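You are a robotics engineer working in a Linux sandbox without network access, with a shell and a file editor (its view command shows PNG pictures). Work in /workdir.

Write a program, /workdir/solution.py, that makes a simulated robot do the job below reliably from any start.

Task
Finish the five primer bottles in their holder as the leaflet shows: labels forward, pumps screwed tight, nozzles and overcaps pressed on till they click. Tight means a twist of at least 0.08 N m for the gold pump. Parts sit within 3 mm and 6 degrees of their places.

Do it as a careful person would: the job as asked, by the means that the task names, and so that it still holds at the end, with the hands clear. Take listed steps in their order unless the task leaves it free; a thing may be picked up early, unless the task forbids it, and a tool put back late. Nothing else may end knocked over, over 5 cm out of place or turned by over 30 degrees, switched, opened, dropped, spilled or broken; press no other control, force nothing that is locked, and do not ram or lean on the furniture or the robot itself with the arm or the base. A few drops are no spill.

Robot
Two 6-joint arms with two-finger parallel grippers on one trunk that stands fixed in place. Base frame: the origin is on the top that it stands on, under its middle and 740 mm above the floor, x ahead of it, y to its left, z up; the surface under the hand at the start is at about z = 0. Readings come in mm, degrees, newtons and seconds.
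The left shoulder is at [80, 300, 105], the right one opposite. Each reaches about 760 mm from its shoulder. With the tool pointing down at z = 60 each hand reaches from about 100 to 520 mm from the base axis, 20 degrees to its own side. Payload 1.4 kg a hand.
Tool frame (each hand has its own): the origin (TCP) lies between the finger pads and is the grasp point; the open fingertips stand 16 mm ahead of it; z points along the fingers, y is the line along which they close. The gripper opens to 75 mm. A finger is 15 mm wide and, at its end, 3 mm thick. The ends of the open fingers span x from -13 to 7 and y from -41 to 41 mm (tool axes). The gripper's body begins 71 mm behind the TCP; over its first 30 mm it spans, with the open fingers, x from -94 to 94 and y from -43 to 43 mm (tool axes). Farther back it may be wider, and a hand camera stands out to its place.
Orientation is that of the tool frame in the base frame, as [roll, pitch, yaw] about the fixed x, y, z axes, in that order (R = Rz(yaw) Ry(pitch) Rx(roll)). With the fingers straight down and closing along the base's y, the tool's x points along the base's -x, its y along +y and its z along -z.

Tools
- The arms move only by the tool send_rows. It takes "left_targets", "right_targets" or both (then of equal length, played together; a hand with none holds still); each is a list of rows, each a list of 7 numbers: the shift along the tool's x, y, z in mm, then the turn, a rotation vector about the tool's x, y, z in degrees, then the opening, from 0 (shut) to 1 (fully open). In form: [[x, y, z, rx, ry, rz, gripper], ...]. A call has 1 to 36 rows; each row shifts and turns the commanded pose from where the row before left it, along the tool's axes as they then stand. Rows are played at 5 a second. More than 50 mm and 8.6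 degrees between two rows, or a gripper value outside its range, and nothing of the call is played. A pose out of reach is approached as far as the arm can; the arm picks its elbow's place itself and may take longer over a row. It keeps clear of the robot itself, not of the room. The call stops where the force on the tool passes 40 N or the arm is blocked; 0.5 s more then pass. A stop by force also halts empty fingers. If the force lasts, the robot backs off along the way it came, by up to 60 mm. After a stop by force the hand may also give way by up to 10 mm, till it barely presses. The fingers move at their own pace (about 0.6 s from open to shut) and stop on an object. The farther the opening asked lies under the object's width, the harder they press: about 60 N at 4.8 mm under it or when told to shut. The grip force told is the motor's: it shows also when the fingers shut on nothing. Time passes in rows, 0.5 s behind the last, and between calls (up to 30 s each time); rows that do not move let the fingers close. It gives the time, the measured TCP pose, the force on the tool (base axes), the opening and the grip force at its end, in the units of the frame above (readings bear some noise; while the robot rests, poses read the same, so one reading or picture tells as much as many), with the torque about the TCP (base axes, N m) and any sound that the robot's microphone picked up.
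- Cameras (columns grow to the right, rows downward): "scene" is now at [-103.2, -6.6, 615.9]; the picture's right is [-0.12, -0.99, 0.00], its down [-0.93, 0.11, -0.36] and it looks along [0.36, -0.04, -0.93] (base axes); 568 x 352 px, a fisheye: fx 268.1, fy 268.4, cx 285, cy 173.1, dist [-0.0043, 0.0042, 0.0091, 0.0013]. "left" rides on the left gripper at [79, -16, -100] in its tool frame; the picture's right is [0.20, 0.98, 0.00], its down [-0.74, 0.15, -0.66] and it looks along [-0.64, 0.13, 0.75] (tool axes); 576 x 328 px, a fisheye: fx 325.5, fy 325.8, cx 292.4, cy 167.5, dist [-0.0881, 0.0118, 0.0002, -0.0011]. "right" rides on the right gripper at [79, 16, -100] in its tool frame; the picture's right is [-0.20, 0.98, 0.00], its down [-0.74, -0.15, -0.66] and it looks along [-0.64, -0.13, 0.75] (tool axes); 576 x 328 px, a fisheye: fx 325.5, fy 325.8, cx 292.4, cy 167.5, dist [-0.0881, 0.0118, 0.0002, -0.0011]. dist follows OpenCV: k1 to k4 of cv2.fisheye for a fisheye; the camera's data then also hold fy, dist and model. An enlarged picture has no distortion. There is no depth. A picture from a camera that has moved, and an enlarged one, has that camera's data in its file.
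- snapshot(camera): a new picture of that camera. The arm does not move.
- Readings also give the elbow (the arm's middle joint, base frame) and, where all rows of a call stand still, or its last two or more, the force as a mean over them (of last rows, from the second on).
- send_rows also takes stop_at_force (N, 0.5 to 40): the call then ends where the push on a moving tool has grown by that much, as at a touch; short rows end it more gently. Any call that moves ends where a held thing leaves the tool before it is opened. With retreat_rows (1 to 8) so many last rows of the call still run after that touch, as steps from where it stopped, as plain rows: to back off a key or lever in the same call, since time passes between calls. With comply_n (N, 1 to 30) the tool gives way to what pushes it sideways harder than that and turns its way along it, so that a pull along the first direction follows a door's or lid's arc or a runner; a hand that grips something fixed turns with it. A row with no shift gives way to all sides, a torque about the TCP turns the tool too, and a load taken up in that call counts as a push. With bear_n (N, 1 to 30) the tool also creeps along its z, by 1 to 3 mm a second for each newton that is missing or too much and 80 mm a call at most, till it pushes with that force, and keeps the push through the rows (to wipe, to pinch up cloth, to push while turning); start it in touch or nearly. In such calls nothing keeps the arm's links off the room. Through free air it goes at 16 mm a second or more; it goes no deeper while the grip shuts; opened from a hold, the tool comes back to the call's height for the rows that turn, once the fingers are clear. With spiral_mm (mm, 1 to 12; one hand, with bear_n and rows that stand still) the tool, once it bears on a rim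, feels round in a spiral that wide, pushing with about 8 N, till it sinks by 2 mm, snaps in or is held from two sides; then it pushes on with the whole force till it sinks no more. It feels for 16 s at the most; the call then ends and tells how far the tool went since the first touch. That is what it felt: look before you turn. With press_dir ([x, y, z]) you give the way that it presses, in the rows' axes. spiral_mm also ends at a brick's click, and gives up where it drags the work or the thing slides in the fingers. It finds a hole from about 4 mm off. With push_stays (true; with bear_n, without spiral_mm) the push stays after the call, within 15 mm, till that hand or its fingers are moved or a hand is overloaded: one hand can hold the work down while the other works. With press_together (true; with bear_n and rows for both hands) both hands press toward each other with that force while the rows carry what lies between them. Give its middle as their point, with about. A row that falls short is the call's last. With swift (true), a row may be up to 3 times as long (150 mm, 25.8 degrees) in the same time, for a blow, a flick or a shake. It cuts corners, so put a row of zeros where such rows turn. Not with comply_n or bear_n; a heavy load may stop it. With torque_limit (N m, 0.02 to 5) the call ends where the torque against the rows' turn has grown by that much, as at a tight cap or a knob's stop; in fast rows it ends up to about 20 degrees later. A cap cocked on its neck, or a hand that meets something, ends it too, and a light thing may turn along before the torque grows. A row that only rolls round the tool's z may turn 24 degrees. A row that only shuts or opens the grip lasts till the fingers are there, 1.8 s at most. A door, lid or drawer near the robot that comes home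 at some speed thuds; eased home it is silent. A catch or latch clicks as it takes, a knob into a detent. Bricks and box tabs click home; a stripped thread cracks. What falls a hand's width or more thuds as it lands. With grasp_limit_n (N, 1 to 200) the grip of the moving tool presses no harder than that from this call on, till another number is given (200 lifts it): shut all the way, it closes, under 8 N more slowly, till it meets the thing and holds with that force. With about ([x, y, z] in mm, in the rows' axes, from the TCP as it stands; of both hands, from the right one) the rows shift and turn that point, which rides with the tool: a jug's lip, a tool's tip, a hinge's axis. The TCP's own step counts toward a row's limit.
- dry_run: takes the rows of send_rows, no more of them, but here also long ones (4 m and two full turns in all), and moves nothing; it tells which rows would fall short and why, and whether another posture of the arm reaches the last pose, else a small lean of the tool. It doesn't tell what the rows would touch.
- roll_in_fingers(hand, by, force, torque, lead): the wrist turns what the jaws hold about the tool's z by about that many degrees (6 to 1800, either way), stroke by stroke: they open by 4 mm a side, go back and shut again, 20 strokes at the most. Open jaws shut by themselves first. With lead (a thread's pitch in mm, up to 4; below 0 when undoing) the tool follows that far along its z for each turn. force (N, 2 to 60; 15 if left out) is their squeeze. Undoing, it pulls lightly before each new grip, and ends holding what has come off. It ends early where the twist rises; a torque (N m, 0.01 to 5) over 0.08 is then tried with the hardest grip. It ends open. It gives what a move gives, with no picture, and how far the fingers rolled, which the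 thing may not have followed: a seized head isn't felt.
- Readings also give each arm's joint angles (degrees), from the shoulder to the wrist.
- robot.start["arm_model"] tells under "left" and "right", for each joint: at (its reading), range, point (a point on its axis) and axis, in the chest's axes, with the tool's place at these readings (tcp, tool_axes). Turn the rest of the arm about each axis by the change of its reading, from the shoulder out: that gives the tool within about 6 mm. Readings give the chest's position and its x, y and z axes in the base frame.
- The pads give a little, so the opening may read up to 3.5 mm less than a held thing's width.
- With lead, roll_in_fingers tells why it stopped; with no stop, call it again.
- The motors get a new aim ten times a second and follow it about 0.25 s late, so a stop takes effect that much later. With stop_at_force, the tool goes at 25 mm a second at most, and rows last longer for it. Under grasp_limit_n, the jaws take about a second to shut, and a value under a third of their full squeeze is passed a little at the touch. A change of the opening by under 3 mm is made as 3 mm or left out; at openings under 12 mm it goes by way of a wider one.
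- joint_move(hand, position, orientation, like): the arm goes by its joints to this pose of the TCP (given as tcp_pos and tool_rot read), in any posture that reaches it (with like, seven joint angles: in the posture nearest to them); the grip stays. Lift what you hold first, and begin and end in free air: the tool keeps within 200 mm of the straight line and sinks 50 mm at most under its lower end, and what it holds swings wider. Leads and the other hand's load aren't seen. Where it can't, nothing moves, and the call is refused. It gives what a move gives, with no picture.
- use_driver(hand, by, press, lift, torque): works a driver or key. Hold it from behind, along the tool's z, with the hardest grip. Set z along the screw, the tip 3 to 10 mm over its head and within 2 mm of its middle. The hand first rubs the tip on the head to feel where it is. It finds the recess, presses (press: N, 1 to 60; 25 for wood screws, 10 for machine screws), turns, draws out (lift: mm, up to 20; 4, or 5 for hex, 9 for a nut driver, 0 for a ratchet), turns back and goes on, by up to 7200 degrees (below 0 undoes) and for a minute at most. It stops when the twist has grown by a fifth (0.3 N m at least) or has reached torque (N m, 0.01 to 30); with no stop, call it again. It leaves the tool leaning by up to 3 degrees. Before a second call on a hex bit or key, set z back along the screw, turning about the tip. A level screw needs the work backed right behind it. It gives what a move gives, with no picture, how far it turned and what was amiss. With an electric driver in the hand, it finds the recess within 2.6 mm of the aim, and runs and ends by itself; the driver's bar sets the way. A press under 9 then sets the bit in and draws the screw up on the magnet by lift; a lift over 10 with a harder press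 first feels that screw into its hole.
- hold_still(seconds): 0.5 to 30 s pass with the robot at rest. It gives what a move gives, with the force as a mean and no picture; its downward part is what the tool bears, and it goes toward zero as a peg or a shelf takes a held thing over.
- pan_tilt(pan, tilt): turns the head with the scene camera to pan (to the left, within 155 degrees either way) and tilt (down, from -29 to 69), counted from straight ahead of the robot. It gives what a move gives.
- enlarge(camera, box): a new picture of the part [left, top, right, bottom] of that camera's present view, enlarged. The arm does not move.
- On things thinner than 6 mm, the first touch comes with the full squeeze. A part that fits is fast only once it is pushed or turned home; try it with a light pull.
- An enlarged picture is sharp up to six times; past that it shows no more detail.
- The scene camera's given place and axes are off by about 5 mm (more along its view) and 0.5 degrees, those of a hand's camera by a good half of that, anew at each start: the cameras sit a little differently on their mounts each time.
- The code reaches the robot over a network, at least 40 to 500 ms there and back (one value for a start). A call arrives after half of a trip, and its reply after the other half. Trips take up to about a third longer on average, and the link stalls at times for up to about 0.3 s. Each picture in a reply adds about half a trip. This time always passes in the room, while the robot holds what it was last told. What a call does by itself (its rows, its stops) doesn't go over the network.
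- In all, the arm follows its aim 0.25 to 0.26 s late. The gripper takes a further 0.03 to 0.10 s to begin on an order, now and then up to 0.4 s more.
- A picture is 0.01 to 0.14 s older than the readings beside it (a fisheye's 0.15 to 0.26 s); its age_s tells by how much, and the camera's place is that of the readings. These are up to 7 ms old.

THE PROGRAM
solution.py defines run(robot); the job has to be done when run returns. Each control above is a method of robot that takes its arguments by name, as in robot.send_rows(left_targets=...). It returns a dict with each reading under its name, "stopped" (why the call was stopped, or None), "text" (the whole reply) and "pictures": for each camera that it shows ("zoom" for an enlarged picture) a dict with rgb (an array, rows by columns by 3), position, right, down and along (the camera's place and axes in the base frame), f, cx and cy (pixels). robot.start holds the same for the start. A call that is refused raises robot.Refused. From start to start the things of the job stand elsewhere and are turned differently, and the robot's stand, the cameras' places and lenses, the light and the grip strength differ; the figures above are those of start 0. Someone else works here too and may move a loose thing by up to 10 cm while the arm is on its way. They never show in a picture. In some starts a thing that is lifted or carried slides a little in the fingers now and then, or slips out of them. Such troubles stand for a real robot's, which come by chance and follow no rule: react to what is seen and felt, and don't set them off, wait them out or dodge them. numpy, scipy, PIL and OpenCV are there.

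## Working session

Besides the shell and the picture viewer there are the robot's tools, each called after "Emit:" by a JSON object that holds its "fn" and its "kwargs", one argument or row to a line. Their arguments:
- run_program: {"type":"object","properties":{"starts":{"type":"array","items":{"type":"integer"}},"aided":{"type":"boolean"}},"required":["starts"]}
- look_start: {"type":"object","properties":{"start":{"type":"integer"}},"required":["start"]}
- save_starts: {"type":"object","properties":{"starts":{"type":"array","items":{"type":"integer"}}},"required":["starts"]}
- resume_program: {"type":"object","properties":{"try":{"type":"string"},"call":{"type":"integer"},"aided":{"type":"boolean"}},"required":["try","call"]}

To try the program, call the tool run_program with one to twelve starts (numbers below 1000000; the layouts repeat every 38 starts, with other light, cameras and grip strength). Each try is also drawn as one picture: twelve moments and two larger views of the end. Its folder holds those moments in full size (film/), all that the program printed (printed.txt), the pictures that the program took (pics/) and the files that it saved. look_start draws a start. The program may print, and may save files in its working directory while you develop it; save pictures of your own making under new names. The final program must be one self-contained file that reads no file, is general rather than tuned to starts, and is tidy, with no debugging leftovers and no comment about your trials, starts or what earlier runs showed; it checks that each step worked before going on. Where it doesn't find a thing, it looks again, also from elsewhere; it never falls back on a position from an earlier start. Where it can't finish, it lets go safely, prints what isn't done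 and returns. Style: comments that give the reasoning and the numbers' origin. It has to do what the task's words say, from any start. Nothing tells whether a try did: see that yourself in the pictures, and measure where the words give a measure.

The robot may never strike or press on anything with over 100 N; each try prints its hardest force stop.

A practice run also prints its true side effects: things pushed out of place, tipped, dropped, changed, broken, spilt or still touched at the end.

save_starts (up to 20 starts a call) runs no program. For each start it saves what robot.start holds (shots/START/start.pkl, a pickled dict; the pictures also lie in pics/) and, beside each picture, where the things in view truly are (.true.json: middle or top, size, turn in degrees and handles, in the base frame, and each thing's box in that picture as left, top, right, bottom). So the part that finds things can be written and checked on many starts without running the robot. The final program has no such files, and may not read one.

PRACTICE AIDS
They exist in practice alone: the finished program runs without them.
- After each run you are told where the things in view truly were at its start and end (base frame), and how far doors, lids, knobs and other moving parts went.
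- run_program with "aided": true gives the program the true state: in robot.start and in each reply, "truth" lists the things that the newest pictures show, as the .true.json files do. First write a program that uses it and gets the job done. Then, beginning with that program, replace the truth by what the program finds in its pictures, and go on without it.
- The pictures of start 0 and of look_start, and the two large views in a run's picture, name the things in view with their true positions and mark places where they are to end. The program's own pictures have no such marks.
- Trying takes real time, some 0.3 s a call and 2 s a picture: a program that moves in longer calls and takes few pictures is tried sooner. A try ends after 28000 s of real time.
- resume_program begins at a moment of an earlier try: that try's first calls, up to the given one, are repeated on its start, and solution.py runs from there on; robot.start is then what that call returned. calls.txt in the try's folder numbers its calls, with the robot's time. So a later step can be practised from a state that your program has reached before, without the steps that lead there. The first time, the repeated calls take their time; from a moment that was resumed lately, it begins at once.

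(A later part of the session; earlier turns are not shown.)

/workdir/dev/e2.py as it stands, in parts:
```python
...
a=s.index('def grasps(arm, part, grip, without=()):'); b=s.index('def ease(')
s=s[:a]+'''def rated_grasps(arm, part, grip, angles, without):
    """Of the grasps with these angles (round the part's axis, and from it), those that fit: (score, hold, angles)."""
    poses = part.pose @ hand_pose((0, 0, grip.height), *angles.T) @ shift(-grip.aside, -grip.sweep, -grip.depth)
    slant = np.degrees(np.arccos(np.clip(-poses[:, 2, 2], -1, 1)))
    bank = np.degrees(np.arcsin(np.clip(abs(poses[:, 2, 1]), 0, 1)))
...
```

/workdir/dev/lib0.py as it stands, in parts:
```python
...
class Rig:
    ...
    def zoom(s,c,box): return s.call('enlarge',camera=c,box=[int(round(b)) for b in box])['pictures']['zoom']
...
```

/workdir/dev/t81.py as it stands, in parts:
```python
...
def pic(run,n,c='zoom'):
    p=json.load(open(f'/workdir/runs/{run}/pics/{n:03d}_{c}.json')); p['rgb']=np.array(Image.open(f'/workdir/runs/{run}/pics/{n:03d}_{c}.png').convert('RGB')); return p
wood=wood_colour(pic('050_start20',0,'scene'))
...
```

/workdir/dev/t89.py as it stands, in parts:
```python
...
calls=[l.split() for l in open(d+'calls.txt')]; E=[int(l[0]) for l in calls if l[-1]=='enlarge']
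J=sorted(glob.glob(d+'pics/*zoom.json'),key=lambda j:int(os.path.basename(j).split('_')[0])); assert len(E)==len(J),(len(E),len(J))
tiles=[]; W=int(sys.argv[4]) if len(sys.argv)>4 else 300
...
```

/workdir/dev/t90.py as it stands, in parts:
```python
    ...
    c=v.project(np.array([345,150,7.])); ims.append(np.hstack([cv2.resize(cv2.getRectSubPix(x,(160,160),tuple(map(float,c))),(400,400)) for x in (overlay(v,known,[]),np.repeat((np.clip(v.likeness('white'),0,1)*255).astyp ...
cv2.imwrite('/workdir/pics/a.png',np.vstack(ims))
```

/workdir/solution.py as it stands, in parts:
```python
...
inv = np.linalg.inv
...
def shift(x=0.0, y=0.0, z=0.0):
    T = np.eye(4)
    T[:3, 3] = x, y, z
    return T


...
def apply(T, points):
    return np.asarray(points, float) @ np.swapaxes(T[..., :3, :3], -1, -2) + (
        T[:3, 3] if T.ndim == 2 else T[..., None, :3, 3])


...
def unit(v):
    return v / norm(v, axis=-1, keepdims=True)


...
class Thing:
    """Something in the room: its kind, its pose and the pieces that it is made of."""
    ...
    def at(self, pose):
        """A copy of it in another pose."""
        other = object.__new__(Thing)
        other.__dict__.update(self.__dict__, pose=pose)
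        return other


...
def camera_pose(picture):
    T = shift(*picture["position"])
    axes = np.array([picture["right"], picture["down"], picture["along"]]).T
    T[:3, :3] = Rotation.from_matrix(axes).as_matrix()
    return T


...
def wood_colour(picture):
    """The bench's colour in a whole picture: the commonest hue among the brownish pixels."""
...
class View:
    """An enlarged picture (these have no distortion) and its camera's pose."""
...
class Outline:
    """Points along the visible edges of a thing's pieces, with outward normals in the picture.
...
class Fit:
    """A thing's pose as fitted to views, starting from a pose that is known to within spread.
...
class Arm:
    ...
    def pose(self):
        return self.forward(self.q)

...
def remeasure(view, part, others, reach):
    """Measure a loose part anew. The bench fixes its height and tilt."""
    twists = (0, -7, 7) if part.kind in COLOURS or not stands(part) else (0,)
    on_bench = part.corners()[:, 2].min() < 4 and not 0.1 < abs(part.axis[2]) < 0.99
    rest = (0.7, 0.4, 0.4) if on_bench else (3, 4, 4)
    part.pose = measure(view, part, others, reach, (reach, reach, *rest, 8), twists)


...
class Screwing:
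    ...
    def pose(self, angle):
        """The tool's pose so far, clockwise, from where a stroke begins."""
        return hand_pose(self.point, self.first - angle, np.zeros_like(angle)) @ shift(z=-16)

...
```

View /workdir/runs/060_start505/pics/1169_zoom.png

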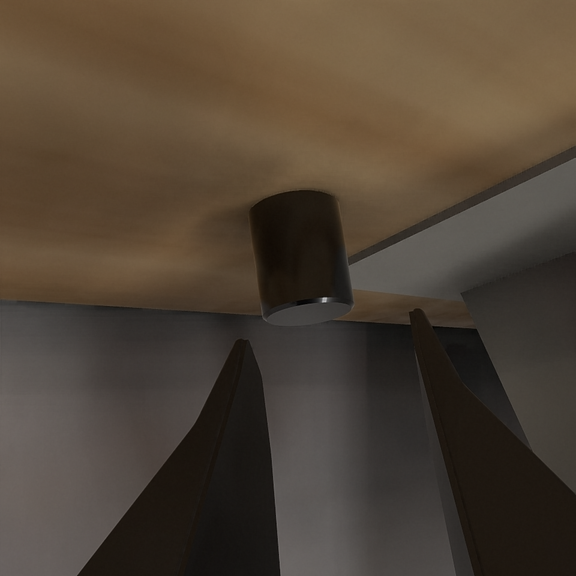

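```bash
cd /workdir/dev; sed -n 200,600p ../solution.py
```

```text
    disc(5.74, 58.1, "dark", x=x) for x in 48.0 * np.arange(-2, 3)]


class Thing:
    """Something in the room: its kind, its pose and the pieces that it is made of."""

    def __init__(self, kind, pose, pieces=None):
        self.kind, self.pose = kind, pose
        self.quality = 1.0       # how well it matched when it was found
        self.ends_known = False  # whether its open end has been made out
        self.pieces = SHAPES[kind] if pieces is None else pieces
        corners = np.vstack([piece.corners for piece in self.pieces])
        self.local_middle = (corners.min(0) + corners.max(0)) / 2
        self.radius = norm(corners - self.local_middle, axis=1).max()
        self.skin = np.vstack([piece.corners[::5 if piece.round else 2] for piece in self.pieces if piece.solid])

    @property
    def middle(self):
        return apply(self.pose, self.local_middle)

    @property
    def axis(self):
        return self.pose[:3, 2]

    def point(self, height):
        """The point of its axis at that height over its lower end."""
        return apply(self.pose, (0, 0, height))

    def corners(self):
        return apply(self.pose, np.vstack([piece.corners for piece in self.pieces]))

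    def distance(self, points):
        local = apply(inv(self.pose), points)
        return np.min([piece.distance(local) for piece in self.pieces if piece.solid], axis=0)

    def at(self, pose):
        """A copy of it in another pose."""
        other = object.__new__(Thing)
        other.__dict__.update(self.__dict__, pose=pose)
        return other


# ======================================================================================
# Vision: colours, and fitting a thing's outline to the edges in a picture
# ======================================================================================

# Colours are judged against the bench's wood, which cancels each camera's cast and gain.
# Each is a stretch in the plane (ln red/green, ln blue/green), counted from neutral grey,
# with its width and its range of ln(green / wood's green).
GREY_IN_WOOD = (-0.19, 0.30)
PALETTE = {
    "wood": ((0.15, -0.24), (0.26, -0.40), 0.035, (-0.75, 0.40)),
    "green": ((-0.25, -0.22), (-0.80, -0.45), 0.10, (-1.2, 0.8)),
    "yellow": ((0.09, -0.62), (0.19, -1.60), 0.045, (-0.9, 0.9)),
    "orange": ((0.42, -0.50), (0.85, -1.20), 0.06, (-1.4, 0.5)),
    "pink": ((0.30, 0.05), (0.80, 0.35), 0.08, (-1.4, 0.6)),
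    "purple": ((0.18, 0.35), (0.45, 0.95), 0.08, (-1.6, 0.4)),
    "gold": ((0.19, -0.58), (0.52, -1.25), 0.05, (-1.3, 0.9)),
    "white": ((0.00, 0.02), (0.06, -0.11), 0.04, (-0.30, 1.0)),
    "slate": ((-0.07, 0.12), (0.02, -0.04), 0.04, (-1.25, -0.20)),
    "black": ((-0.06, 0.12), (0.28, -0.42), 0.08, (-2.6, -1.00)),
}
GRID_LOW, GRID_STEP, GRID_SIZE = np.array([-1.0, -1.8, -2.4]), np.array([0.02, 0.03, 0.08]), (100, 100, 44)


def colour_tables():
    """For each colour, the chance that a pixel of given chroma and brightness has it."""
    a, b, v = (low + gap * np.arange(n) for low, gap, n in zip(GRID_LOW, GRID_STEP, GRID_SIZE))
    chroma = np.stack(np.meshgrid(a, b, indexing="ij"), -1)
    fit = {}
    for name, (start, end, width, (dimmest, brightest)) in PALETTE.items():
        along = np.subtract(end, start)
        share = np.clip((chroma - start) @ along / (along @ along), 0, 1)
        off = norm(chroma - start - share[..., None] * along, axis=-1) / width
        out = np.maximum(0, np.maximum(dimmest - v, v - brightest)) / 0.1
        fit[name] = (1 + (off[..., None] ** 2 + out ** 2) / 6) ** -4  # a bell with long tails
    total = sum(fit.values()) + 0.004
    fit["yellow"] += 0.6 * fit["gold"]  # in the shade it mirrors the wood, and looks golden
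    return {name: (value / total).astype(np.float32).ravel() for name, value in fit.items()}


COLOUR_TABLES = colour_tables()


def sample(image, points):
    """Bilinear samples of an image at an array of (column, row) points."""
    flat = points.reshape(-1, points.shape[-2], 2).astype(np.float32)
    values = cv2.remap(image, flat[..., 0], flat[..., 1], cv2.INTER_LINEAR, borderMode=cv2.BORDER_REPLICATE)
    return values.reshape(points.shape[:-1] + image.shape[2:])


def camera_pose(picture):
    T = shift(*picture["position"])
    axes = np.array([picture["right"], picture["down"], picture["along"]]).T
    T[:3, :3] = Rotation.from_matrix(axes).as_matrix()
    return T


def fisheye_pixels(lens, points):
    """Where points, given in the camera's axes, lie in its whole picture."""
    off = np.hypot(points[..., :1], points[..., 1:2]) + 1e-9
    angle = np.minimum(np.arctan2(off, points[..., 2:]), 1.5)
    bent = angle * (1 + sum(k * angle ** (2 * n + 2) for n, k in enumerate(lens["dist"])))
    return points[..., :2] / off * bent * (lens["f"], lens["fy"]) + (lens["cx"], lens["cy"])


def wood_colour(picture):
    """The bench's colour in a whole picture: the commonest hue among the brownish pixels."""
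    rgb = cv2.blur(picture["rgb"].astype(np.float32), (5, 5)).reshape(-1, 3) + 4
    chroma = np.log(rgb[:, ::2] / rgb[:, 1:2])
    brown = (chroma[:, 0] > 0.08) & (chroma[:, 1] < -0.15) & (rgb[:, 1] > 40)
    typical = brown & (norm(chroma - np.median(chroma[brown], 0), axis=1) < 0.08)
    return np.median(rgb[typical], 0) - 4


class View:
    """An enlarged picture (these have no distortion) and its camera's pose."""

    def __init__(self, picture, pose, wood, robot_parts=()):
        self.rgb = cv2.GaussianBlur(picture["rgb"].astype(np.float32), (0, 0), 0.6)
        self.size = np.array(self.rgb.shape[1::-1])
        self.f, self.centre = picture["f"], np.array([picture["cx"], picture["cy"]])
        self.pose, self.wood, self.robot_parts = pose, wood, list(robot_parts)
        self.maps = {}
        # The exposure changes from picture to picture, so take the wood's brightness from this one.
        log = np.log((self.rgb[::6, ::6].reshape(-1, 3) + 4) / (wood + 4))
        wooden = (norm(log[:, ::2] - log[:, 1:2], axis=1) < 0.09) & (log[:, 1] > -0.7)
        if wooden.mean() > 0.08:
            self.wood = (wood + 4) * np.exp(np.median(log[wooden, 1])) - 4

    @property
    def eye(self):
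        return self.pose[:3, 3]

    def depth(self, points):
        return (points - self.eye) @ self.pose[:3, 2]

    def in_front(self, corners):
        """The corners of what is left of a convex piece once the part beside and behind the camera is cut off."""
        depths = self.depth(corners) - 40
        ahead = depths > 0
        near, far = corners[~ahead][:, None], corners[ahead]
        share = depths[~ahead][:, None] / (depths[~ahead][:, None] - depths[ahead])
        return np.vstack([far, (near + share[..., None] * (far - near)).reshape(-1, 3)])

    def project(self, points):
        local = (points - self.eye) @ self.pose[:3, :3]
        return self.f * local[..., :2] / np.maximum(local[..., 2:], 1.0) + self.centre

    def rays(self, pixels):
        flat = (np.asarray(pixels, float) - self.centre) / self.f
        return unit(np.concatenate([flat, np.ones_like(flat[..., :1])], -1) @ self.pose[:3, :3].T)

    def on_level(self, pixels, z):
        rays = self.rays(pixels)
        return self.eye + rays * (z - self.eye[2]) / np.minimum(rays[..., 2:], -1e-3)

    def scale(self, point):
        """Pixels per mm at that point."""
        return self.f / max(self.depth(point), 1.0)

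    def shows(self, pixels, border=4):
        return ((pixels > border) & (pixels < self.size - 1 - border)).all(-1)

    def likeness(self, colour):
        """A map that rises by about 1 from outside to inside a piece of that colour."""
        if "index" not in self.maps:
            log = np.log((self.rgb + 4) / (self.wood + 4).astype(np.float32))
            coords = (log[..., 0] - log[..., 1] - GREY_IN_WOOD[0],
                      log[..., 2] - log[..., 1] - GREY_IN_WOOD[1], log[..., 1])
            cells = [np.clip((c - low) / gap + 0.5, 0, n - 1).astype(np.int32)
                     for c, low, gap, n in zip(coords, GRID_LOW, GRID_STEP, GRID_SIZE)]
            self.maps["index"] = np.ravel_multi_index(cells, GRID_SIZE)
            self.maps["dark"] = -3.5 * log.mean(2)  # merely darker than what lies round it
            self.maps["light"] = -self.maps["dark"]
        if colour not in self.maps:
            self.maps[colour] = COLOUR_TABLES[colour][self.maps["index"]]
        return self.maps[colour]


def first_hits(eye, rays, things):
    """For each piece of things that some ray meets: the piece and the rays' distances to it."""
    for thing in things:
        to_middle = thing.middle - eye
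        if ((rays @ to_middle) ** 2 > to_middle @ to_middle - thing.radius ** 2).any():
            local_eye, local_rays = apply(inv(thing.pose), eye), rays @ thing.pose[:3, :3]
            for piece in thing.pieces:
                if piece.solid:
                    yield thing, piece, piece.entry(local_eye, local_rays)


class Outline:
    """Points along the visible edges of a thing's pieces, with outward normals in the picture.

    With free, all of the outline counts, shown or not. With plain, an edge counts whatever
    its colours are: that suits a thing that is known to be there, in any shade and before any background.
    """

    def __init__(self, view, thing, others, count=160, free=False, plain=False):
        hulls = []
        for piece in thing.pieces:
            corners = view.in_front(apply(thing.pose, piece.corners))
            if piece.traced and len(corners) > 2:
                pixels = view.project(corners)
                order = cv2.convexHull(pixels.astype(np.float32), returnPoints=False)[:, 0]
                order = np.r_[order, order[0]]
                hulls.append((piece, corners[order], pixels[order]))
        length = sum(norm(np.diff(pixels, axis=0), axis=1).sum() for _, _, pixels in hulls)
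        spacing = np.clip(length / count, 2.0, 12.0)
        points, normals, owners = [np.zeros((0, 3))], [np.zeros((0, 2))], []
        for piece, corners, pixels in hulls:
            sides = np.diff(pixels, axis=0) + 1e-9
            run = np.r_[0, np.cumsum(norm(sides, axis=1))]
            at = np.arange(min(spacing, run[-1]) / 2, run[-1], spacing)
            side = np.searchsorted(run, at) - 1
            share = ((at - run[side]) / (run[side + 1] - run[side]))[:, None]
            nearness = 1 / view.depth(corners)[:, None]  # so that the points are evenly spread in the picture
            first, second = nearness[side] * (1 - share), nearness[side + 1] * share
            points.append((corners[side] * first + corners[side + 1] * second) / (first + second))
            normals.append(unit(sides[side])[:, ::-1] * (1, -1))
            owners += [piece] * len(at)
        points, normals, owners = np.vstack(points), np.vstack(normals), np.array(owners)
        keep = view.shows(view.project(points)) | free
        self.total = len(points)
        points, normals, owners = points[keep], normals[keep], owners[keep]

        # An edge is of no use where something stands before it, or has its colour behind it.
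        colours = np.array([piece.colour for piece in owners], dtype="U8")
        slack = np.array([0.8 if piece.solid else 3.0 for piece in owners])
        nearest, alike = np.full(len(points), np.inf), np.zeros(len(points), bool)
        around = [thing] + [other for other in others if other is not thing] + view.robot_parts * (not free)
        for other, piece, reach in first_hits(view.eye, unit(points - view.eye), around):
            if other is thing:
                reach[owners == piece] = np.inf
            closer = reach < nearest
            nearest[closer] = reach[closer]
            alike[closer] = (colours[closer] == piece.colour) & (other is thing or not plain)
        visible = nearest > norm(points - view.eye, axis=1) - slack
        keep = visible & ~alike
        self.points, self.normals, self.colours = points[keep], normals[keep], colours[keep]
        self.owners, self.pixels = owners[keep], view.project(points[keep])
        self.view, self.floor = view, 0.55 if plain else 0.12
        self.scale = view.scale(self.points.mean(0) if keep.any() else thing.middle)
        self.gap = max(2.0, 0.9 * self.scale)  # glossy rims mirror the bench; judge past them

    def likeness(self, pixels):
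        """Each point's own colour map, read at pixels (one row of them for each point)."""
        values = np.zeros(pixels.shape[:-1], np.float32)
        for colour in set(self.colours):
            mine = self.colours == colour
            values[mine] = sample(self.view.likeness(colour), pixels[mine])
        return values

    def contrast(self, offsets, gap):
        """How much more the inside than the outside has the right colour, offsets away."""
        at = self.pixels[:, None] + offsets
        across = gap * self.normals[:, None]
        return np.clip(self.likeness(at - across) - self.likeness(at + across), -0.3, 1.0)

    def agreement(self, offsets):
        """For each column of offsets, how well the outline lies on edges if its points are moved by them."""
        at, across = self.pixels[:, None] + offsets, 0.7 * self.gap * self.normals[:, None]
        inner, outer = sample(self.view.rgb, at - across), sample(self.view.rgb, at + across)
        sharpness = np.minimum(norm(inner - outer, axis=-1) / (inner + outer + 40).mean(-1) / 0.1, 1)
        return (sharpness * (self.floor + (1 - self.floor) * self.contrast(offsets, self.gap))).mean(0)

    def edges(self, reach):
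        """The likeliest edge along each normal: its offset in pixels and its worth from 0 to 1."""
        offsets = np.arange(-reach - 1.5, reach + 1.6, 0.5)
        line = offsets[None, :, None] * self.normals[:, None]
        tangents = (self.normals[:, ::-1] * (1, -1))[:, None]
        profile = sum(sample(self.view.rgb, self.pixels[:, None] + line + k * tangents) for k in (-1.2, 0, 1.2))
        slope = norm(profile[:, 4:] - profile[:, :-4], axis=2)
        relative = slope / (profile[:, 2:-2].mean(2) + 60)
        offsets = offsets[2:-2]
        contrast = np.maximum(self.contrast(line[:, 2:-2], self.gap), 0)
        peak = np.zeros(slope.shape, bool)
        peak[:, 1:-1] = (slope[:, 1:-1] >= slope[:, :-2]) & (slope[:, 1:-1] > slope[:, 2:])
        worth = peak * np.minimum(relative / 0.12, 1) * (self.floor + (1 - self.floor) * contrast)
        best = np.clip((worth * np.sqrt(relative) * np.exp(-(offsets / reach) ** 2)).argmax(1), 1, len(offsets) - 2)
        rows = np.arange(len(best))
        before, top, after = (slope[rows, best + k] for k in (-1, 0, 1))
        between = np.clip(0.5 * (before - after) / np.minimum(before - 2 * top + after, -1e-9), -0.5, 0.5)
        return offsets[best] + 0.5 * between, worth[rows, best]


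def best_shift(view, thing, others, reach):
    """Slide the outline over the picture by up to reach pixels; gives (score, shift in pixels)."""
    outline = Outline(view, thing, others, count=90)
    if len(outline.pixels) < 12:
        return 0.0, np.zeros(2)
    best = np.zeros(2)
    while True:
        gap = max(reach / 7, 1.0)
        ticks = np.arange(-reach, reach + 0.01, gap)
        offsets = best + np.stack(np.meshgrid(ticks, ticks), -1).reshape(-1, 2)
        scores = outline.contrast(offsets[None], max(gap * 0.8, outline.gap * 0.8)).sum(0)
        best = offsets[scores.argmax()]
        if gap <= 1.5:
            # A half hidden thing has to match better than a free one to score as much.
            return scores.max() / (0.7 * len(outline.pixels) + 0.3 * outline.total), best
        reach = gap * 1.5


class Fit:
    """A thing's pose as fitted to views, starting from a pose that is known to within spread.

    spread holds six standard deviations: shifts along and turns about axes (a 3 x 3 matrix
    of columns), through the point pivot. Afterwards score is the share of the visible
    outline that lies on edges, count the number of its points, and seen their share of all.
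    """

    def __init__(self, views, thing, others, spread, reach=6.0, axes=np.eye(3), pivot=None, start=None, plain=False):
        pivot = thing.middle if pivot is None else pivot
        frame = np.kron(np.eye(2), axes)
        prior = np.zeros((7, 7))
        prior[:6, :6] = frame @ np.diag(1 / np.square(spread)) @ frame.T
        # The seventh unknown is how much wider the thing looks. A small round one is shaded toward its
        # outline and looks up to 0.3 mm narrower, which must not be taken for 3 mm more of distance.
        prior[6, 6] = (0.25 if thing.kind in ("nozzle", "overcap") else 0.001) ** -2
        self.pose, self.pivot, self.plain = thing.pose if start is None else start, pivot, plain
        self.score = self.seen = self.count = 0
        for pixels in np.r_[np.geomspace(max(reach, 2.0), 2.0, 4), 2.0]:
            current = thing.at(self.pose)
            found = [self._measure(view, current, [o for o in others if o is not thing], pixels) for view in views]
            found = [each for each in found if each]
            if not found:
                self.score = self.seen = self.count = 0
                return
            slopes, offsets, worth, noise, seen = (np.concatenate(column) for column in zip(*found))
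            so_far, change = np.r_[motion_between(thing.pose, self.pose, pivot), 0], np.zeros(7)
            for width in (pixels, pixels / 2, pixels / 3):
                miss = offsets - slopes @ change
                weight = worth / noise ** 2 / (1 + (miss / width) ** 2) ** 2
                information = slopes.T @ (slopes * weight[:, None])
                change = np.linalg.solve(information + prior, slopes.T @ (weight * offsets) - prior @ so_far)
            self.pose, self.covariance = moved(self.pose, change[:6], pivot), inv(information + prior)[:6, :6]
            tolerance = 1.0 + noise.min() / 3
            self.score = np.mean(np.minimum(worth / 0.5, 1) * (abs(offsets - slopes @ change) < tolerance))
            self.seen, self.count = seen.max(), len(offsets)

    def _measure(self, view, thing, others, reach):
        outline = Outline(view, thing, others, count=220, plain=self.plain)
        count = len(outline.pixels)
        if count < 10:
            return None
        offsets, worth = outline.edges(reach)
        flat = (outline.pixels - view.centre) / view.f
        in_camera = np.c_[outline.normals, -(outline.normals * flat).sum(1)]
        along = in_camera @ view.pose[:3, :3].T * (view.f / view.depth(outline.points))[:, None]
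        slopes = np.c_[along, np.radians(np.cross(outline.points - self.pivot, along)), np.full(count, outline.scale)]
        # Neighbouring edge points err alike, so together they count as about 25 independent
        # ones, each good to 0.4 px or to the 0.1 mm that the shapes are known to.
        noise = np.hypot(0.4, 0.1 * outline.scale) * np.sqrt(max(count / 25, 1))
        return slopes, offsets, worth, np.full(count, noise), [count / outline.total]


# ======================================================================================
# The arms: kinematics and bodies
# ======================================================================================

# Link lengths and ranges are those of robot.start["arm_model"], less its fixed third entry.
# side is +1 for the left arm and -1 for its mirror image. All functions take stacks, too.
LIMITS = np.array([[-148, 173], [-88, 118], [2, 175], [-88, 88], [2, 178], [-118, 118]], float)
UPPER_ARM, FOREARM, WRIST, TCP = 264.0, (-60.0, 0.0, 245.0), 74.0, (44.0, 0.0, 166.3)
FULL_OPENING = 75.0


def arm_base(side):
    return np.array([60.0, 300.0 * side, 0.0])


def link_poses(side, q):
    """The frames of shoulder, upper arm, forearm, wrist, hand motor and hand; each lies on its joint."""
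    q = np.moveaxis(np.asarray(q, float), -1, 0)
    shoulder = shift(*arm_base(side)) @ turn("z", -side * q[0])
    upper = shoulder @ shift(20, 0, 105) @ turn("y", q[1])
    fore = upper @ shift(z=UPPER_ARM) @ turn("y", q[2])
    wrist = fore @ shift(*FOREARM) @ turn("y", q[3])
    motor = wrist @ shift(z=WRIST) @ turn("x", -side * (q[4] - 90))
    return shoulder, upper, fore, wrist, motor, motor @ turn("z", -side * q[5])


def forward(side, q):
    return link_poses(side, q)[-1] @ shift(*TCP)


def inverse(side, T):
    """The joint angles (elbow up) for a pose of the tool; not a number where it is too far."""
    R = T[..., :3, :3]
    x, y, z = np.moveaxis(T[..., :3, 3] - R @ TCP - arm_base(side), -1, 0)
    swing = np.degrees(np.arctan2(y, x))
    M = turn("z", -swing)[..., :3, :3] @ R
    pitch = (np.arctan2(M[..., 0, 2], M[..., 2, 2]) + np.pi / 4) % (2 * np.pi) - np.pi / 4
    out, high = np.hypot(x, y) - 20 - WRIST * np.sin(pitch), z - 105 - WRIST * np.cos(pitch)
    fore = norm(FOREARM)
    cosine = (out ** 2 + high ** 2 - UPPER_ARM ** 2 - fore ** 2) / (2 * UPPER_ARM * fore)
    bend = np.arccos(np.where(abs(cosine) <= 1, cosine, np.nan))
    lift = np.arctan2(out, high) - np.arctan2(fore * np.sin(bend), UPPER_ARM + fore * np.cos(bend))
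    elbow = bend + np.arctan2(-FOREARM[0], FOREARM[2])
    sideways = np.pi / 2 + side * np.arcsin(np.clip(M[..., 1, 2], -1, 1))
```

```bash
cd /workdir/dev; sed -n 1160,1420p ../solution.py; cat core.py | head -20; sed -n 881,900p ../solution.py
```

```text
def locate(view, thing, others, reach, twists=(0.0,)):
    """Slide a thing, at its height, by up to reach mm to where it matches the view best."""
    best_score, best_pose = -1.0, thing.pose
    for twist in twists:
        turned = thing.at(moved(thing.pose, (0, 0, 0, 0, 0, twist), thing.middle))
        score, pixels = best_shift(view, turned, others, reach * view.scale(thing.middle))
        if score > best_score:
            middle = view.on_level(view.project(thing.middle) + pixels, thing.middle[2])
            best_score, best_pose = score, shift(*middle - thing.middle) @ turned.pose
    return best_pose


class Sighting:
    """One view of a mark; it tells how the mark would seem to lie there if given values were true."""

    def __init__(self, rig, arm, view, columns):
        self.arm, self.columns, self.believed = arm, columns, view.pose
        if arm is None:
            self.given = view.pose @ inv(rig.head_error)
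        else:
            self.read_q, self.play = arm.read_q, arm.play
            self.torques = gravity_torques(arm.side, self.read_q)
        self.pose = self.pivot = self.whiten = None

    def seeming_pose(self, values):
        if self.arm is None:
            camera = self.given @ step(values[:6])
        else:
            q = self.read_q + values[OFFSET] + values[FLEX] * self.torques - values[PLAY] * self.play
            tool = moved(forward(self.arm.side, q), values[FOOT], arm_base(self.arm.side))
            camera = tool @ self.arm.given_mount @ step(values[MOUNT])
        return self.believed @ inv(camera) @ flat_pose(*values[-3:])

    def miss(self, values):
        """The twist from the measured to the seeming pose, and its slopes by the values."""
        values = values[self.columns]
        twists = np.array([motion_between(self.pose, self.seeming_pose(values + nudge), self.pivot)
                           for nudge in 0.01 * np.eye(len(values) + 1, len(values), -1)])
        return twists[0], (twists[1:] - twists[0]).T / 0.01


class FingerSighting(Sighting):
    """A view of the hand's own open fingers, which tells how its camera sits."""

    def __init__(self, arm, view, columns):
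        self.arm, self.columns, self.believed = arm, columns[MOUNT], view.pose

    def seeming_pose(self, values):
        return self.believed @ inv(self.arm.given_mount @ step(values))


class Calibration:
    """One least-squares fit of both arms' errors, the head camera's mount and the marks' places."""

    def __init__(self, rig, marks):
        self.rig, self.marks, self.sightings, self.dice = rig, marks, [], np.random.default_rng(1)
        groups = [(arm, ERROR_MEAN, ERROR_SPREAD) for arm in rig.arms]
        groups += [(None, np.zeros(6), (3, 3, 5, 0.35, 0.35, 0.35))]  # the head's camera, as stated for the robot
        groups += [(mark, twist_of(mark.pose)[[0, 1, 5]], (12, 12, 2)) for mark in marks]
        owners, means, spreads = zip(*groups)
        ends = np.cumsum([len(mean) for mean in means])
        self.columns = {owner: np.arange(end - len(mean), end) for owner, mean, end in zip(owners, means, ends)}
        self.mean, self.spread = np.concatenate(means), np.concatenate(spreads)
        self.values, self.covariance = self.mean.copy(), np.diag(self.spread ** 2)

    def sight(self, arm, view):
        """Measure each mark that the view shows, and refit. Tells whether any was found."""
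        found = False
        for mark in self.marks:
            if view.shows(view.project(apply(mark.pose, mark.pieces[0].corners))).sum() < 3:
                continue
            seen = Sighting(self.rig, arm, view, np.r_[self.columns[arm], self.columns[mark]])
            expected = mark.at(seen.seeming_pose(self.values[seen.columns]))
            seen.pose, seen.pivot = expected.pose, expected.middle
            slopes = seen.miss(self.values)[1]
            doubt = np.sqrt(np.diag(slopes @ self.covariance[np.ix_(seen.columns, seen.columns)] @ slopes.T))
            twists = np.arange(-int(doubt[5]), int(doubt[5]) + 1) * 2.2
            others = [thing for thing in self.rig.things if thing is not mark]
            start = locate(view, expected, others, 3 + 3 * doubt[:3].max(), twists)
            # The pockets repeat, so a holder that is partly out of view also matches one pocket off.
            steps = (0, -1, 1) if mark.kind == "holder" and doubt[:2].max() > 8 else (0,)
            fits = [Fit([view], expected, others, 3 * doubt + (3, 3, 3, 1, 1, 1), reach=5 + doubt.max(),
                        start=start @ shift(y=k * PITCH)) for k in steps]
            fit = max(fits, key=lambda each: each.seen * (each.score - 0.7))
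            if fit.score > 0.6 and fit.seen > 0.35:
                # Besides the fit's own doubt, a camera is about 0.25 mm and 0.06 degrees off the model.
                lever = np.eye(6)
                lever[:3, 3:] = np.radians(np.cross(np.eye(3), fit.pivot - view.eye)).T
                noise = fit.covariance + lever @ np.diag([0.25 ** 2] * 3 + [0.06 ** 2] * 3) @ lever.T
                seen.pose, seen.whiten = fit.pose, inv(np.linalg.cholesky(noise))
                self.sightings.append(seen)
                self.solve()
                found = True
        return found

    def sight_fingers(self, arm):
        fingers = Thing("fingers", arm.pose, finger_pieces(arm.width))
        tips = apply(arm.pose, (0, 0, 8))
        view = self.rig.look(arm, around(tips, 62))
        view.robot_parts = []
        pixels = best_shift(view, fingers, [], 7 * view.scale(tips))[1]
        start = shift(*view.pose[:3, :2] @ pixels / view.scale(tips)) @ fingers.pose
        fit = Fit([view], fingers, [], (4, 4, 4, 1, 1, 1), reach=8, pivot=tips, start=start)
        if fit.score > 0.75:
            seen = FingerSighting(arm, view, self.columns[arm])
            noise = fit.covariance + np.diag([0.15 ** 2] * 3 + [0.3 ** 2] * 3)
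            seen.pose, seen.pivot, seen.whiten = fit.pose, tips, inv(np.linalg.cholesky(noise))
            self.sightings.append(seen)
            self.solve()
        return fit.score > 0.75

    def solve(self):
        for careful in (False, True):
            normal = np.diag(self.spread ** -2.0)
            pull = normal @ (self.mean - self.values)
            for seen in self.sightings:
                miss, slopes = (seen.whiten @ each for each in seen.miss(self.values))
                weight = 1 / (1 + miss @ miss / 60) if careful else 1.0  # a false match must not count
                normal[np.ix_(seen.columns, seen.columns)] += weight * slopes.T @ slopes
                pull[seen.columns] -= weight * slopes.T @ miss
            self.covariance = inv(normal)
            self.values = self.values + self.covariance @ pull
        for arm in self.rig.arms:
            arm.set_errors(self.values[self.columns[arm]])
        self.rig.head_error = step(self.values[self.columns[None]])
        for mark in self.marks:
            mark.pose = flat_pose(*self.values[self.columns[mark]])

    def is_sound(self, arm):
        """Whether the arm's sightings agree with each other, and its errors are of a likely size.

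        Both sums of squares are in standard deviations; sound fits have at most 6 and 20, one
        that rests on a false match has ten times that.
        """
        misses = [norm(seen.whiten @ seen.miss(self.values)[0]) ** 2 for seen in self.sightings if seen.arm is arm]
        errors = ((self.values - self.mean) / self.spread)[self.columns[arm]]
        fingers = any(isinstance(seen, FingerSighting) and seen.arm is arm for seen in self.sightings)
        return fingers and len(misses) >= 8 and np.median(misses) < 15 and errors @ errors < 60

    def postures(self, arm):
        """Many postures, well above everything, in which the arm's camera faces one of the marks."""
        dice, count = self.dice, 3000
        targets = np.array([mark.middle for mark in self.marks])[dice.integers(len(self.marks), size=count)]
        q = dice.uniform((-60, -30, 50, 10, 50, -100), (110, 60, 140, 82, 130, 100), (count * 20, 6))
        cameras = arm.forward(q) @ arm.mount
        to_target = np.repeat(targets, 20, axis=0) - cameras[:, :3, 3]
        local = np.einsum("nij,ni->nj", cameras[:, :3, :3], unit(to_target))
        # The fingers fill the lower part of the picture, so the mark belongs above its middle.
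        good = (abs(local[:, 0]) < 0.25) & (abs(local[:, 1] + 0.13) < 0.13) & (local[:, 2] > 0)
        good &= (norm(to_target, axis=1) < 460) & (unit(to_target)[:, 2] < -0.55)
        q, distances = q[good], norm(to_target[good], axis=1)
        clear = (clearance(arm, q, FULL_OPENING) > 40) & (lowest(arm, q) > OVER_PARTS + 10)
        return q[clear], distances[clear]

    def look_round(self, arm, views=9):
        """Look at the marks from postures as unlike as can be; at first from afar, as errors are large."""
        q, distances = self.postures(arm)
        corners = apply(inv(arm.forward(q) @ arm.mount), self.marks[0].corners())
        pixels = fisheye_pixels(self.rig.lenses[arm.name], corners)
        cut_off = np.maximum(abs(pixels - (288, 130)) - (230, 90), 0).max((1, 2))  # by the picture's edge or the hand
        unlikeness, used, finger_views = distances - 2 * cut_off - abs(q[:, 4:] - (90, 0)).sum(1), [], 0
        for _ in range(views + 5):
            if len(used) == views:
                return
            best = unlikeness.argmax()
            unlikeness[norm(q - q[best], axis=1) < 20] = -np.inf
            try:
                travel(arm, q[best], least=36)
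            except Trouble:
                continue
            if self.sight(arm, self.rig.look(arm, np.vstack([mark.corners() for mark in self.marks]))):
                used.append(q[best])
                if len(used) > 2 and finger_views < 3:
                    finger_views += self.sight_fingers(arm)
                apart = norm((q[:, None] - used) * (1, 1.3, 1.3, 1, 1.2, 0.5), axis=2).min(1) - 0.12 * distances
                unlikeness = np.where(np.isinf(unlikeness), unlikeness, apart)

    def run(self, arm):
        for _ in range(4):
            self.look_round(arm)
            if self.is_sound(arm):
                return
            self.sightings = [seen for seen in self.sightings if seen.arm is not arm]
            self.solve()
        raise Trouble(f"the {arm.name} camera's views of the holder do not agree")


# ======================================================================================
# Finding the bench's fittings
# ======================================================================================

def slab(xs, ys, zs):
    return box(xs, ys, zs, "other", traced=False)


# What else is there, with a little to spare: these count from the holder's middle ...
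FITTINGS = [[slab((-90, 165), (-720, -495), (0, 75)), slab((110, 420), (-900, -495), (0, 350))],  # tester stand
            [slab((425, 600), (-900, 700), (0, 900))], [slab((-600, 600), (620, 800), (0, 900))]]  # wall, shelves
# ... and these from the base: the head's pole and the arms' feet.
SHAPES["pole"] = [lathe([(53, 0), (53, 45)], "robot"),
                  Piece([(x + dx, y, z) for x, z in ((5, 0), (-185, 600))
                         for dx in (-42, 42) for y in (-38, 38)], "robot")]
SHAPES["foot"] = [slab((-37, 36), (-101, 101), (0, 8))]
# The leaflet is a board that leans back by 26 degrees; its frame lies in the middle of its foot.
SHAPES["leaflet"] = [
    Piece(apply(turn("y", 26), list(itertools.product((0, 4), (-210, 210), (0, 306)))), "white"),
    Piece([(x, y, z) for x, z in ((6, 0), (175, 0), (140, 272)) for y in (-208, 208)], "other", traced=False)]


def top_view(views, colours, xs, ys, z):
    """How much each point of a grid at that height has one of these colours, in the view that says most."""
    points = np.stack([*np.meshgrid(xs, ys, indexing="ij"), np.full((len(xs), len(ys)), z)], -1)
    result = np.zeros(points.shape[:2], np.float32)
    for view in views:
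        pixels = view.project(points)
        result = np.maximum(result, view.shows(pixels) * sum(sample(view.likeness(c), pixels) for c in colours))
    return result


def find_holder(views):
    """The holder is the slate bar of its size with none of that colour round it."""
    xs, ys = np.arange(120, 520, 2.0), np.arange(-560, 620, 2.0)
    dark = top_view(views, ("slate", "black"), xs, ys, HOLDER_TOP - 3)
    inside, around = (cv2.boxFilter(dark, -1, size, normalize=False, borderType=cv2.BORDER_CONSTANT)
                      for size in ((151, 33), (171, 53)))
    i, j = np.unravel_index((2 * inside - around).argmax(), dark.shape)
    return Thing("holder", shift(xs[i], ys[j]))


def find_leaflet(views, holder):
    """Its foot is the place behind the holder where the bench turns white over the board's width."""
    xs, ys = holder.pose[0, 3] + np.arange(150, 330, 2.0), holder.pose[1, 3] + np.arange(-400, 500, 2.0)
    white = cv2.boxFilter(top_view(views, ("white",), xs, ys, 0), -1, (210, 7), borderType=cv2.BORDER_CONSTANT)
    rise = white[8:] - white[:-8]
    i, j = np.unravel_index(rise.argmax(), rise.shape)
    leaflet = Thing("leaflet", shift(xs[i + 4], ys[j]))
    leaflet.pose = Fit(views, leaflet, [], (5, 8, 0.01, 0.01, 0.5, 3), reach=14, pivot=leaflet.pose[:3, 3]).pose
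    return leaflet


# ======================================================================================
# Finding the parts
# ======================================================================================

# The patch by which a part is first noticed: its colour, its size and its height in the part.
PATCHES = {colour: (colour, 42.0, 36.0) for colour in COLOURS}
PATCHES.update(pump=("gold", 24.0, 63.0), nozzle=("white", 16.0, 7.0), overcap=("dark", 28.0, 15.0))
KINDS = {**dict.fromkeys(COLOURS, 1), "pump": 5, "nozzle": 5, "overcap": 5}
BENCH_FRONT, BENCH_LEFT = -40.0, 545.0  # the bench's edges; the second counts from the holder's middle
SURE = 0.78  # a match's quality; labels, tabs and shadows that happen to look like a part get up to about 0.67


def patch_map(view, kind):
    likeness = view.likeness(PATCHES[kind][0])
    if kind in COLOURS:  # bridge the label, which is 23 mm high
        size = int(14 * view.scale(view.on_level(view.size / 2, 0))) * 2 + 1
        return cv2.morphologyEx(likeness, cv2.MORPH_CLOSE, np.ones((size, size)))
    return np.clip(likeness / 1.5 - 1.5, 0, 1) if kind == "overcap" else likeness

"""Finish five primer bottles in their holder: bottles, pumps, nozzles, overcaps.

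The readings are several mm and degrees off, and the parts have about 1 mm of play. So the program
  1. calibrates both arms and all cameras on the bolted holder and rack;
  2. finds the loose parts by fitting their outlines to enlarged pictures;
  3. takes each part in the leaflet's order, by way of a free spot if it is hemmed in or lies badly;
  4. measures the held part and its seat in one picture, fits it, and checks that it is home.
After any setback it frees its hands, looks for all loose parts afresh and goes on from there.

Lengths are in mm, angles in degrees, forces in N. Poses are 4 x 4 matrices in the base frame.
"""
import collections
import contextlib
import functools
import itertools

import cv2
import numpy as np
from scipy.spatial import ConvexHull
from scipy.spatial.transform import Rotation
    def look(self, arm, points):
        """An enlarged view of these points, from that arm's camera or (with None) the head's."""
        name = arm.name if arm else "scene"
        lens = self.lenses[name]
        pose = arm.pose @ arm.mount if arm else self.head @ self.head_error
        pixels = fisheye_pixels(lens, apply(inv(pose), points))
        size = np.array(lens["rgb"].shape[1::-1])
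        low, high = np.clip(pixels.min(0), 0, size), np.clip(pixels.max(0), 0, size)
        half = np.clip((high - low).max() / 2, 48, size / 2)  # 96 px is the sharpest enlargement
        middle = np.clip((low + high) / 2, half, size - half)
        corners = [int(round(v)) for v in (*(middle - half), *(middle + half))]
        picture = self.call("enlarge", camera=name, box=corners)["pictures"]["zoom"]
        if arm:
            arm.note(camera_pose(picture) @ inv(arm.given_mount))
            pose = arm.pose @ arm.mount
        else:
            pose = camera_pose(picture) @ self.head_error
        parts = [part for each in self.arms for part in each.body(with_camera=each is not arm)]
        return View(picture, pose, self.wood[name], parts)
```

```bash
cd /workdir/dev; cat > t92.py <<'EOF'
import json,glob,os,sys,cv2,numpy as np,importlib
M=importlib.import_module(sys.argv[2] if len(sys.argv)>2 else 'final'); globals().update({k:v for k,v in vars(M).items() if not k.startswith('__')})
run=sys.argv[1]; d=f'/workdir/runs/{run}/pics/'
P=np.array([637,-16,15.])
def load(j):
    q=json.load(open(j)); q['rgb']=cv2.imread(j[:-4]+'png')[...,::-1].copy(); return q
woods={n:wood_colour(load(d+f'000_{n}.json')) for n in ('left','right','scene')}
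print(woods)
tiles=[]
for j in sorted(glob.glob(d+'*zoom.json'),key=lambda j:int(os.path.basename(j).split('_')[0])):
    q=json.load(open(j)); T=camera_pose(q); l=apply(inv(T),P)
    if not(60<l[2]<260): continue
    px=q['f']*l[:2]/l[2]+(q['cx'],q['cy']); im=cv2.imread(j[:-4]+'png'); h,w=im.shape[:2]
    if not(.2*w<px[0]<.8*w and .2*h<px[1]<.8*h): continue
    q=load(j); name='right' if T[1,3]<0 else 'left'
    v=View(q,T,woods[name])
    cap=Thing('overcap',shift(637,-16,0))
    # move the camera so that the cap fits: as if calibrated
    best=max((Fit([v],cap,[],(15,15,15,4,4,4),reach=10,plain=True,start=shift(*(v.pose[:3,:2]@(a,b)))@cap.pose) for a in range(-24,25,4) for b in range(-24,25,4)),key=lambda f:f.score*f.seen)
    v.pose=cap.pose@inv(best.pose)@v.pose
    f=Fit([v],cap,[],(12,12,.7,.4,.4,8),reach=7)
    out=[]
    for off in ((0,0),(3,2),(-4,3),(5,-5)):
        c=cap.at(shift(*off)@cap.pose)
        try: remeasure(v,c,[],12.); out.append(np.round(c.middle-P,1).tolist())
        except Trouble as t: out.append('fail')
    elev=np.degrees(np.arcsin(-unit(P-v.eye)[2]))
    print(os.path.basename(j),name,f'elev {elev:.0f} plain {best.score:.2f} colour {f.score:.2f} n {f.count} seen {f.seen:.2f}',out)
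    o=Outline(v,cap,[]); 
    for p in o.pixels: cv2.circle(im,tuple(int(x) for x in p),1,(0,255,0),-1)
    im=cv2.resize(im,(250,250)); cv2.putText(im,os.path.basename(j)[:-10],(2,14),0,.5,(0,255,255),1); tiles.append(im)
tiles=tiles[:24]; tiles+=[np.zeros_like(tiles[0])]*(-len(tiles)%6)
cv2.imwrite('/workdir/pics/a.png',np.vstack([np.hstack(tiles[i:i+6]) for i in range(0,len(tiles),6)]))
EOF
python t92.py 060_start391; python t92.py 060_start505; grep -n '"overcap":\|overcap=' ../solution.py
```

```text
{'left': array([173.84, 142.36, 101.32], dtype=float32), 'right': array([155.16, 130.8 ,  93.92], dtype=float32), 'scene': array([191.48, 159.88, 116.  ], dtype=float32)}
522_zoom.json right elev 31 plain 0.95 colour 0.93 n 206 seen 1.00 [[0.1, 0.0, -0.0], [0.1, 0.0, -0.1], [0.0, 0.0, -0.0], [0.1, 0.0, -0.1]]
534_zoom.json right elev 32 plain 0.80 colour 0.75 n 216 seen 1.00 [[-0.0, 0.0, 0.0], [-0.0, 0.0, 0.0], [-0.0, 0.0, 0.0], [0.0, 0.0, -0.0]]
1049_zoom.json right elev 17 plain 0.97 colour 0.78 n 204 seen 1.00 [[0.2, 0.2, -0.1], [0.3, 0.4, -0.2], 'fail', [0.3, 0.3, -0.1]]
{'left': array([149.16, 119.52,  83.84], dtype=float32), 'right': array([123.12,  97.16,  67.56], dtype=float32), 'scene': array([165.6 , 134.08,  95.52], dtype=float32)}
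708_zoom.json right elev 32 plain 0.97 colour 0.96 n 206 seen 1.00 [[0.0, 0.0, -0.0], [0.1, 0.0, -0.0], [0.0, 0.0, -0.0], [0.0, 0.0, -0.0]]
718_zoom.json right elev 34 plain 0.80 colour 0.73 n 214 seen 1.00 [[0.0, 0.0, -0.0], [0.0, 0.0, -0.0], [0.0, 0.0, -0.0], [0.1, 0.0, -0.0]]
1145_zoom.json right elev 18 plain 1.00 colour 0.82 n 203 seen 1.00 [[0.2, 0.2, -0.1], [0.3, 0.3, -0.1], [0.2, 0.2, -0.1], [0.2, 0.2, -0.1]]
1169_zoom.json right elev 19 plain 1.00 colour 0.82 n 205 seen 1.00 [[0.2, 0.2, -0.1], [0.2, 0.2, -0.1], [0.2, 0.2, -0.1], [0.2, 0.2, -0.1]]
1193_zoom.json right elev 19 plain 1.00 colour 0.82 n 207 seen 1.00 [[0.2, 0.2, -0.1], [0.3, 0.2, -0.2], [0.2, 0.2, -0.1], [0.2, 0.2, -0.1]]
1353_zoom.json right elev 18 plain 1.00 colour 0.80 n 206 seen 1.00 [[0.2, 0.2, -0.1], [0.3, 0.2, -0.1], [0.2, 0.2, -0.1], [0.2, 0.2, -0.1]]
1511_zoom.json right elev 18 plain 1.00 colour 0.79 n 204 seen 1.00 [[0.2, 0.2, -0.1], [0.3, 0.3, -0.1], [0.2, 0.2, -0.1], [0.2, 0.2, -0.1]]
1665_zoom.json right elev 17 plain 1.00 colour 0.81 n 206 seen 1.00 [[0.3, 0.2, -0.1], [0.3, 0.3, -0.1], [0.2, 0.2, -0.1], [0.2, 0.2, -0.1]]
1822_zoom.json right elev 19 plain 1.00 colour 0.81 n 204 seen 1.00 [[0.2, 0.2, -0.1], [0.2, 0.2, -0.1], [0.2, 0.2, -0.1], [0.2, 0.2, -0.1]]
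1987_zoom.json right elev 17 plain 1.00 colour 0.82 n 205 seen 1.00 [[0.2, 0.2, -0.1], [0.2, 0.2, -0.1], [0.2, 0.2, -0.1], [0.2, 0.2, -0.1]]
2155_zoom.json right elev 20 plain 0.99 colour 0.84 n 210 seen 1.00 [[0.2, 0.2, -0.1], [0.2, 0.2, -0.1], [0.2, 0.2, -0.1], [0.2, 0.2, -0.1]]
2613_zoom.json right elev 19 plain 0.99 colour 0.81 n 203 seen 1.00 [[0.2, 0.2, -0.1], [0.2, 0.2, -0.1], [0.1, 0.2, -0.1], [0.2, 0.2, -0.1]]
2774_zoom.json right elev 18 plain 1.00 colour 0.80 n 204 seen 1.00 [[0.2, 0.2, -0.1], [0.2, 0.2, -0.1], [0.2, 0.2, -0.1], [0.2, 0.2, -0.1]]
1408:PATCHES.update(pump=("gold", 24.0, 63.0), nozzle=("white", 16.0, 7.0), overcap=("dark", 28.0, 15.0))
1409:KINDS = {**dict.fromkeys(COLOURS, 1), "pump": 5, "nozzle": 5, "overcap": 5}
1483:    if kind == "overcap":  # it is too wide to stay on the holder's ledge
1733:STROKES = {**dict.fromkeys(COLOURS, HOLDER_TOP - POCKET_FLOOR), "pump": 59.6, "nozzle": 6.3, "overcap": 24.2}
2123:SEATS = {"pump": 9.75, "nozzle": 89.5, "overcap": 79.3}
```

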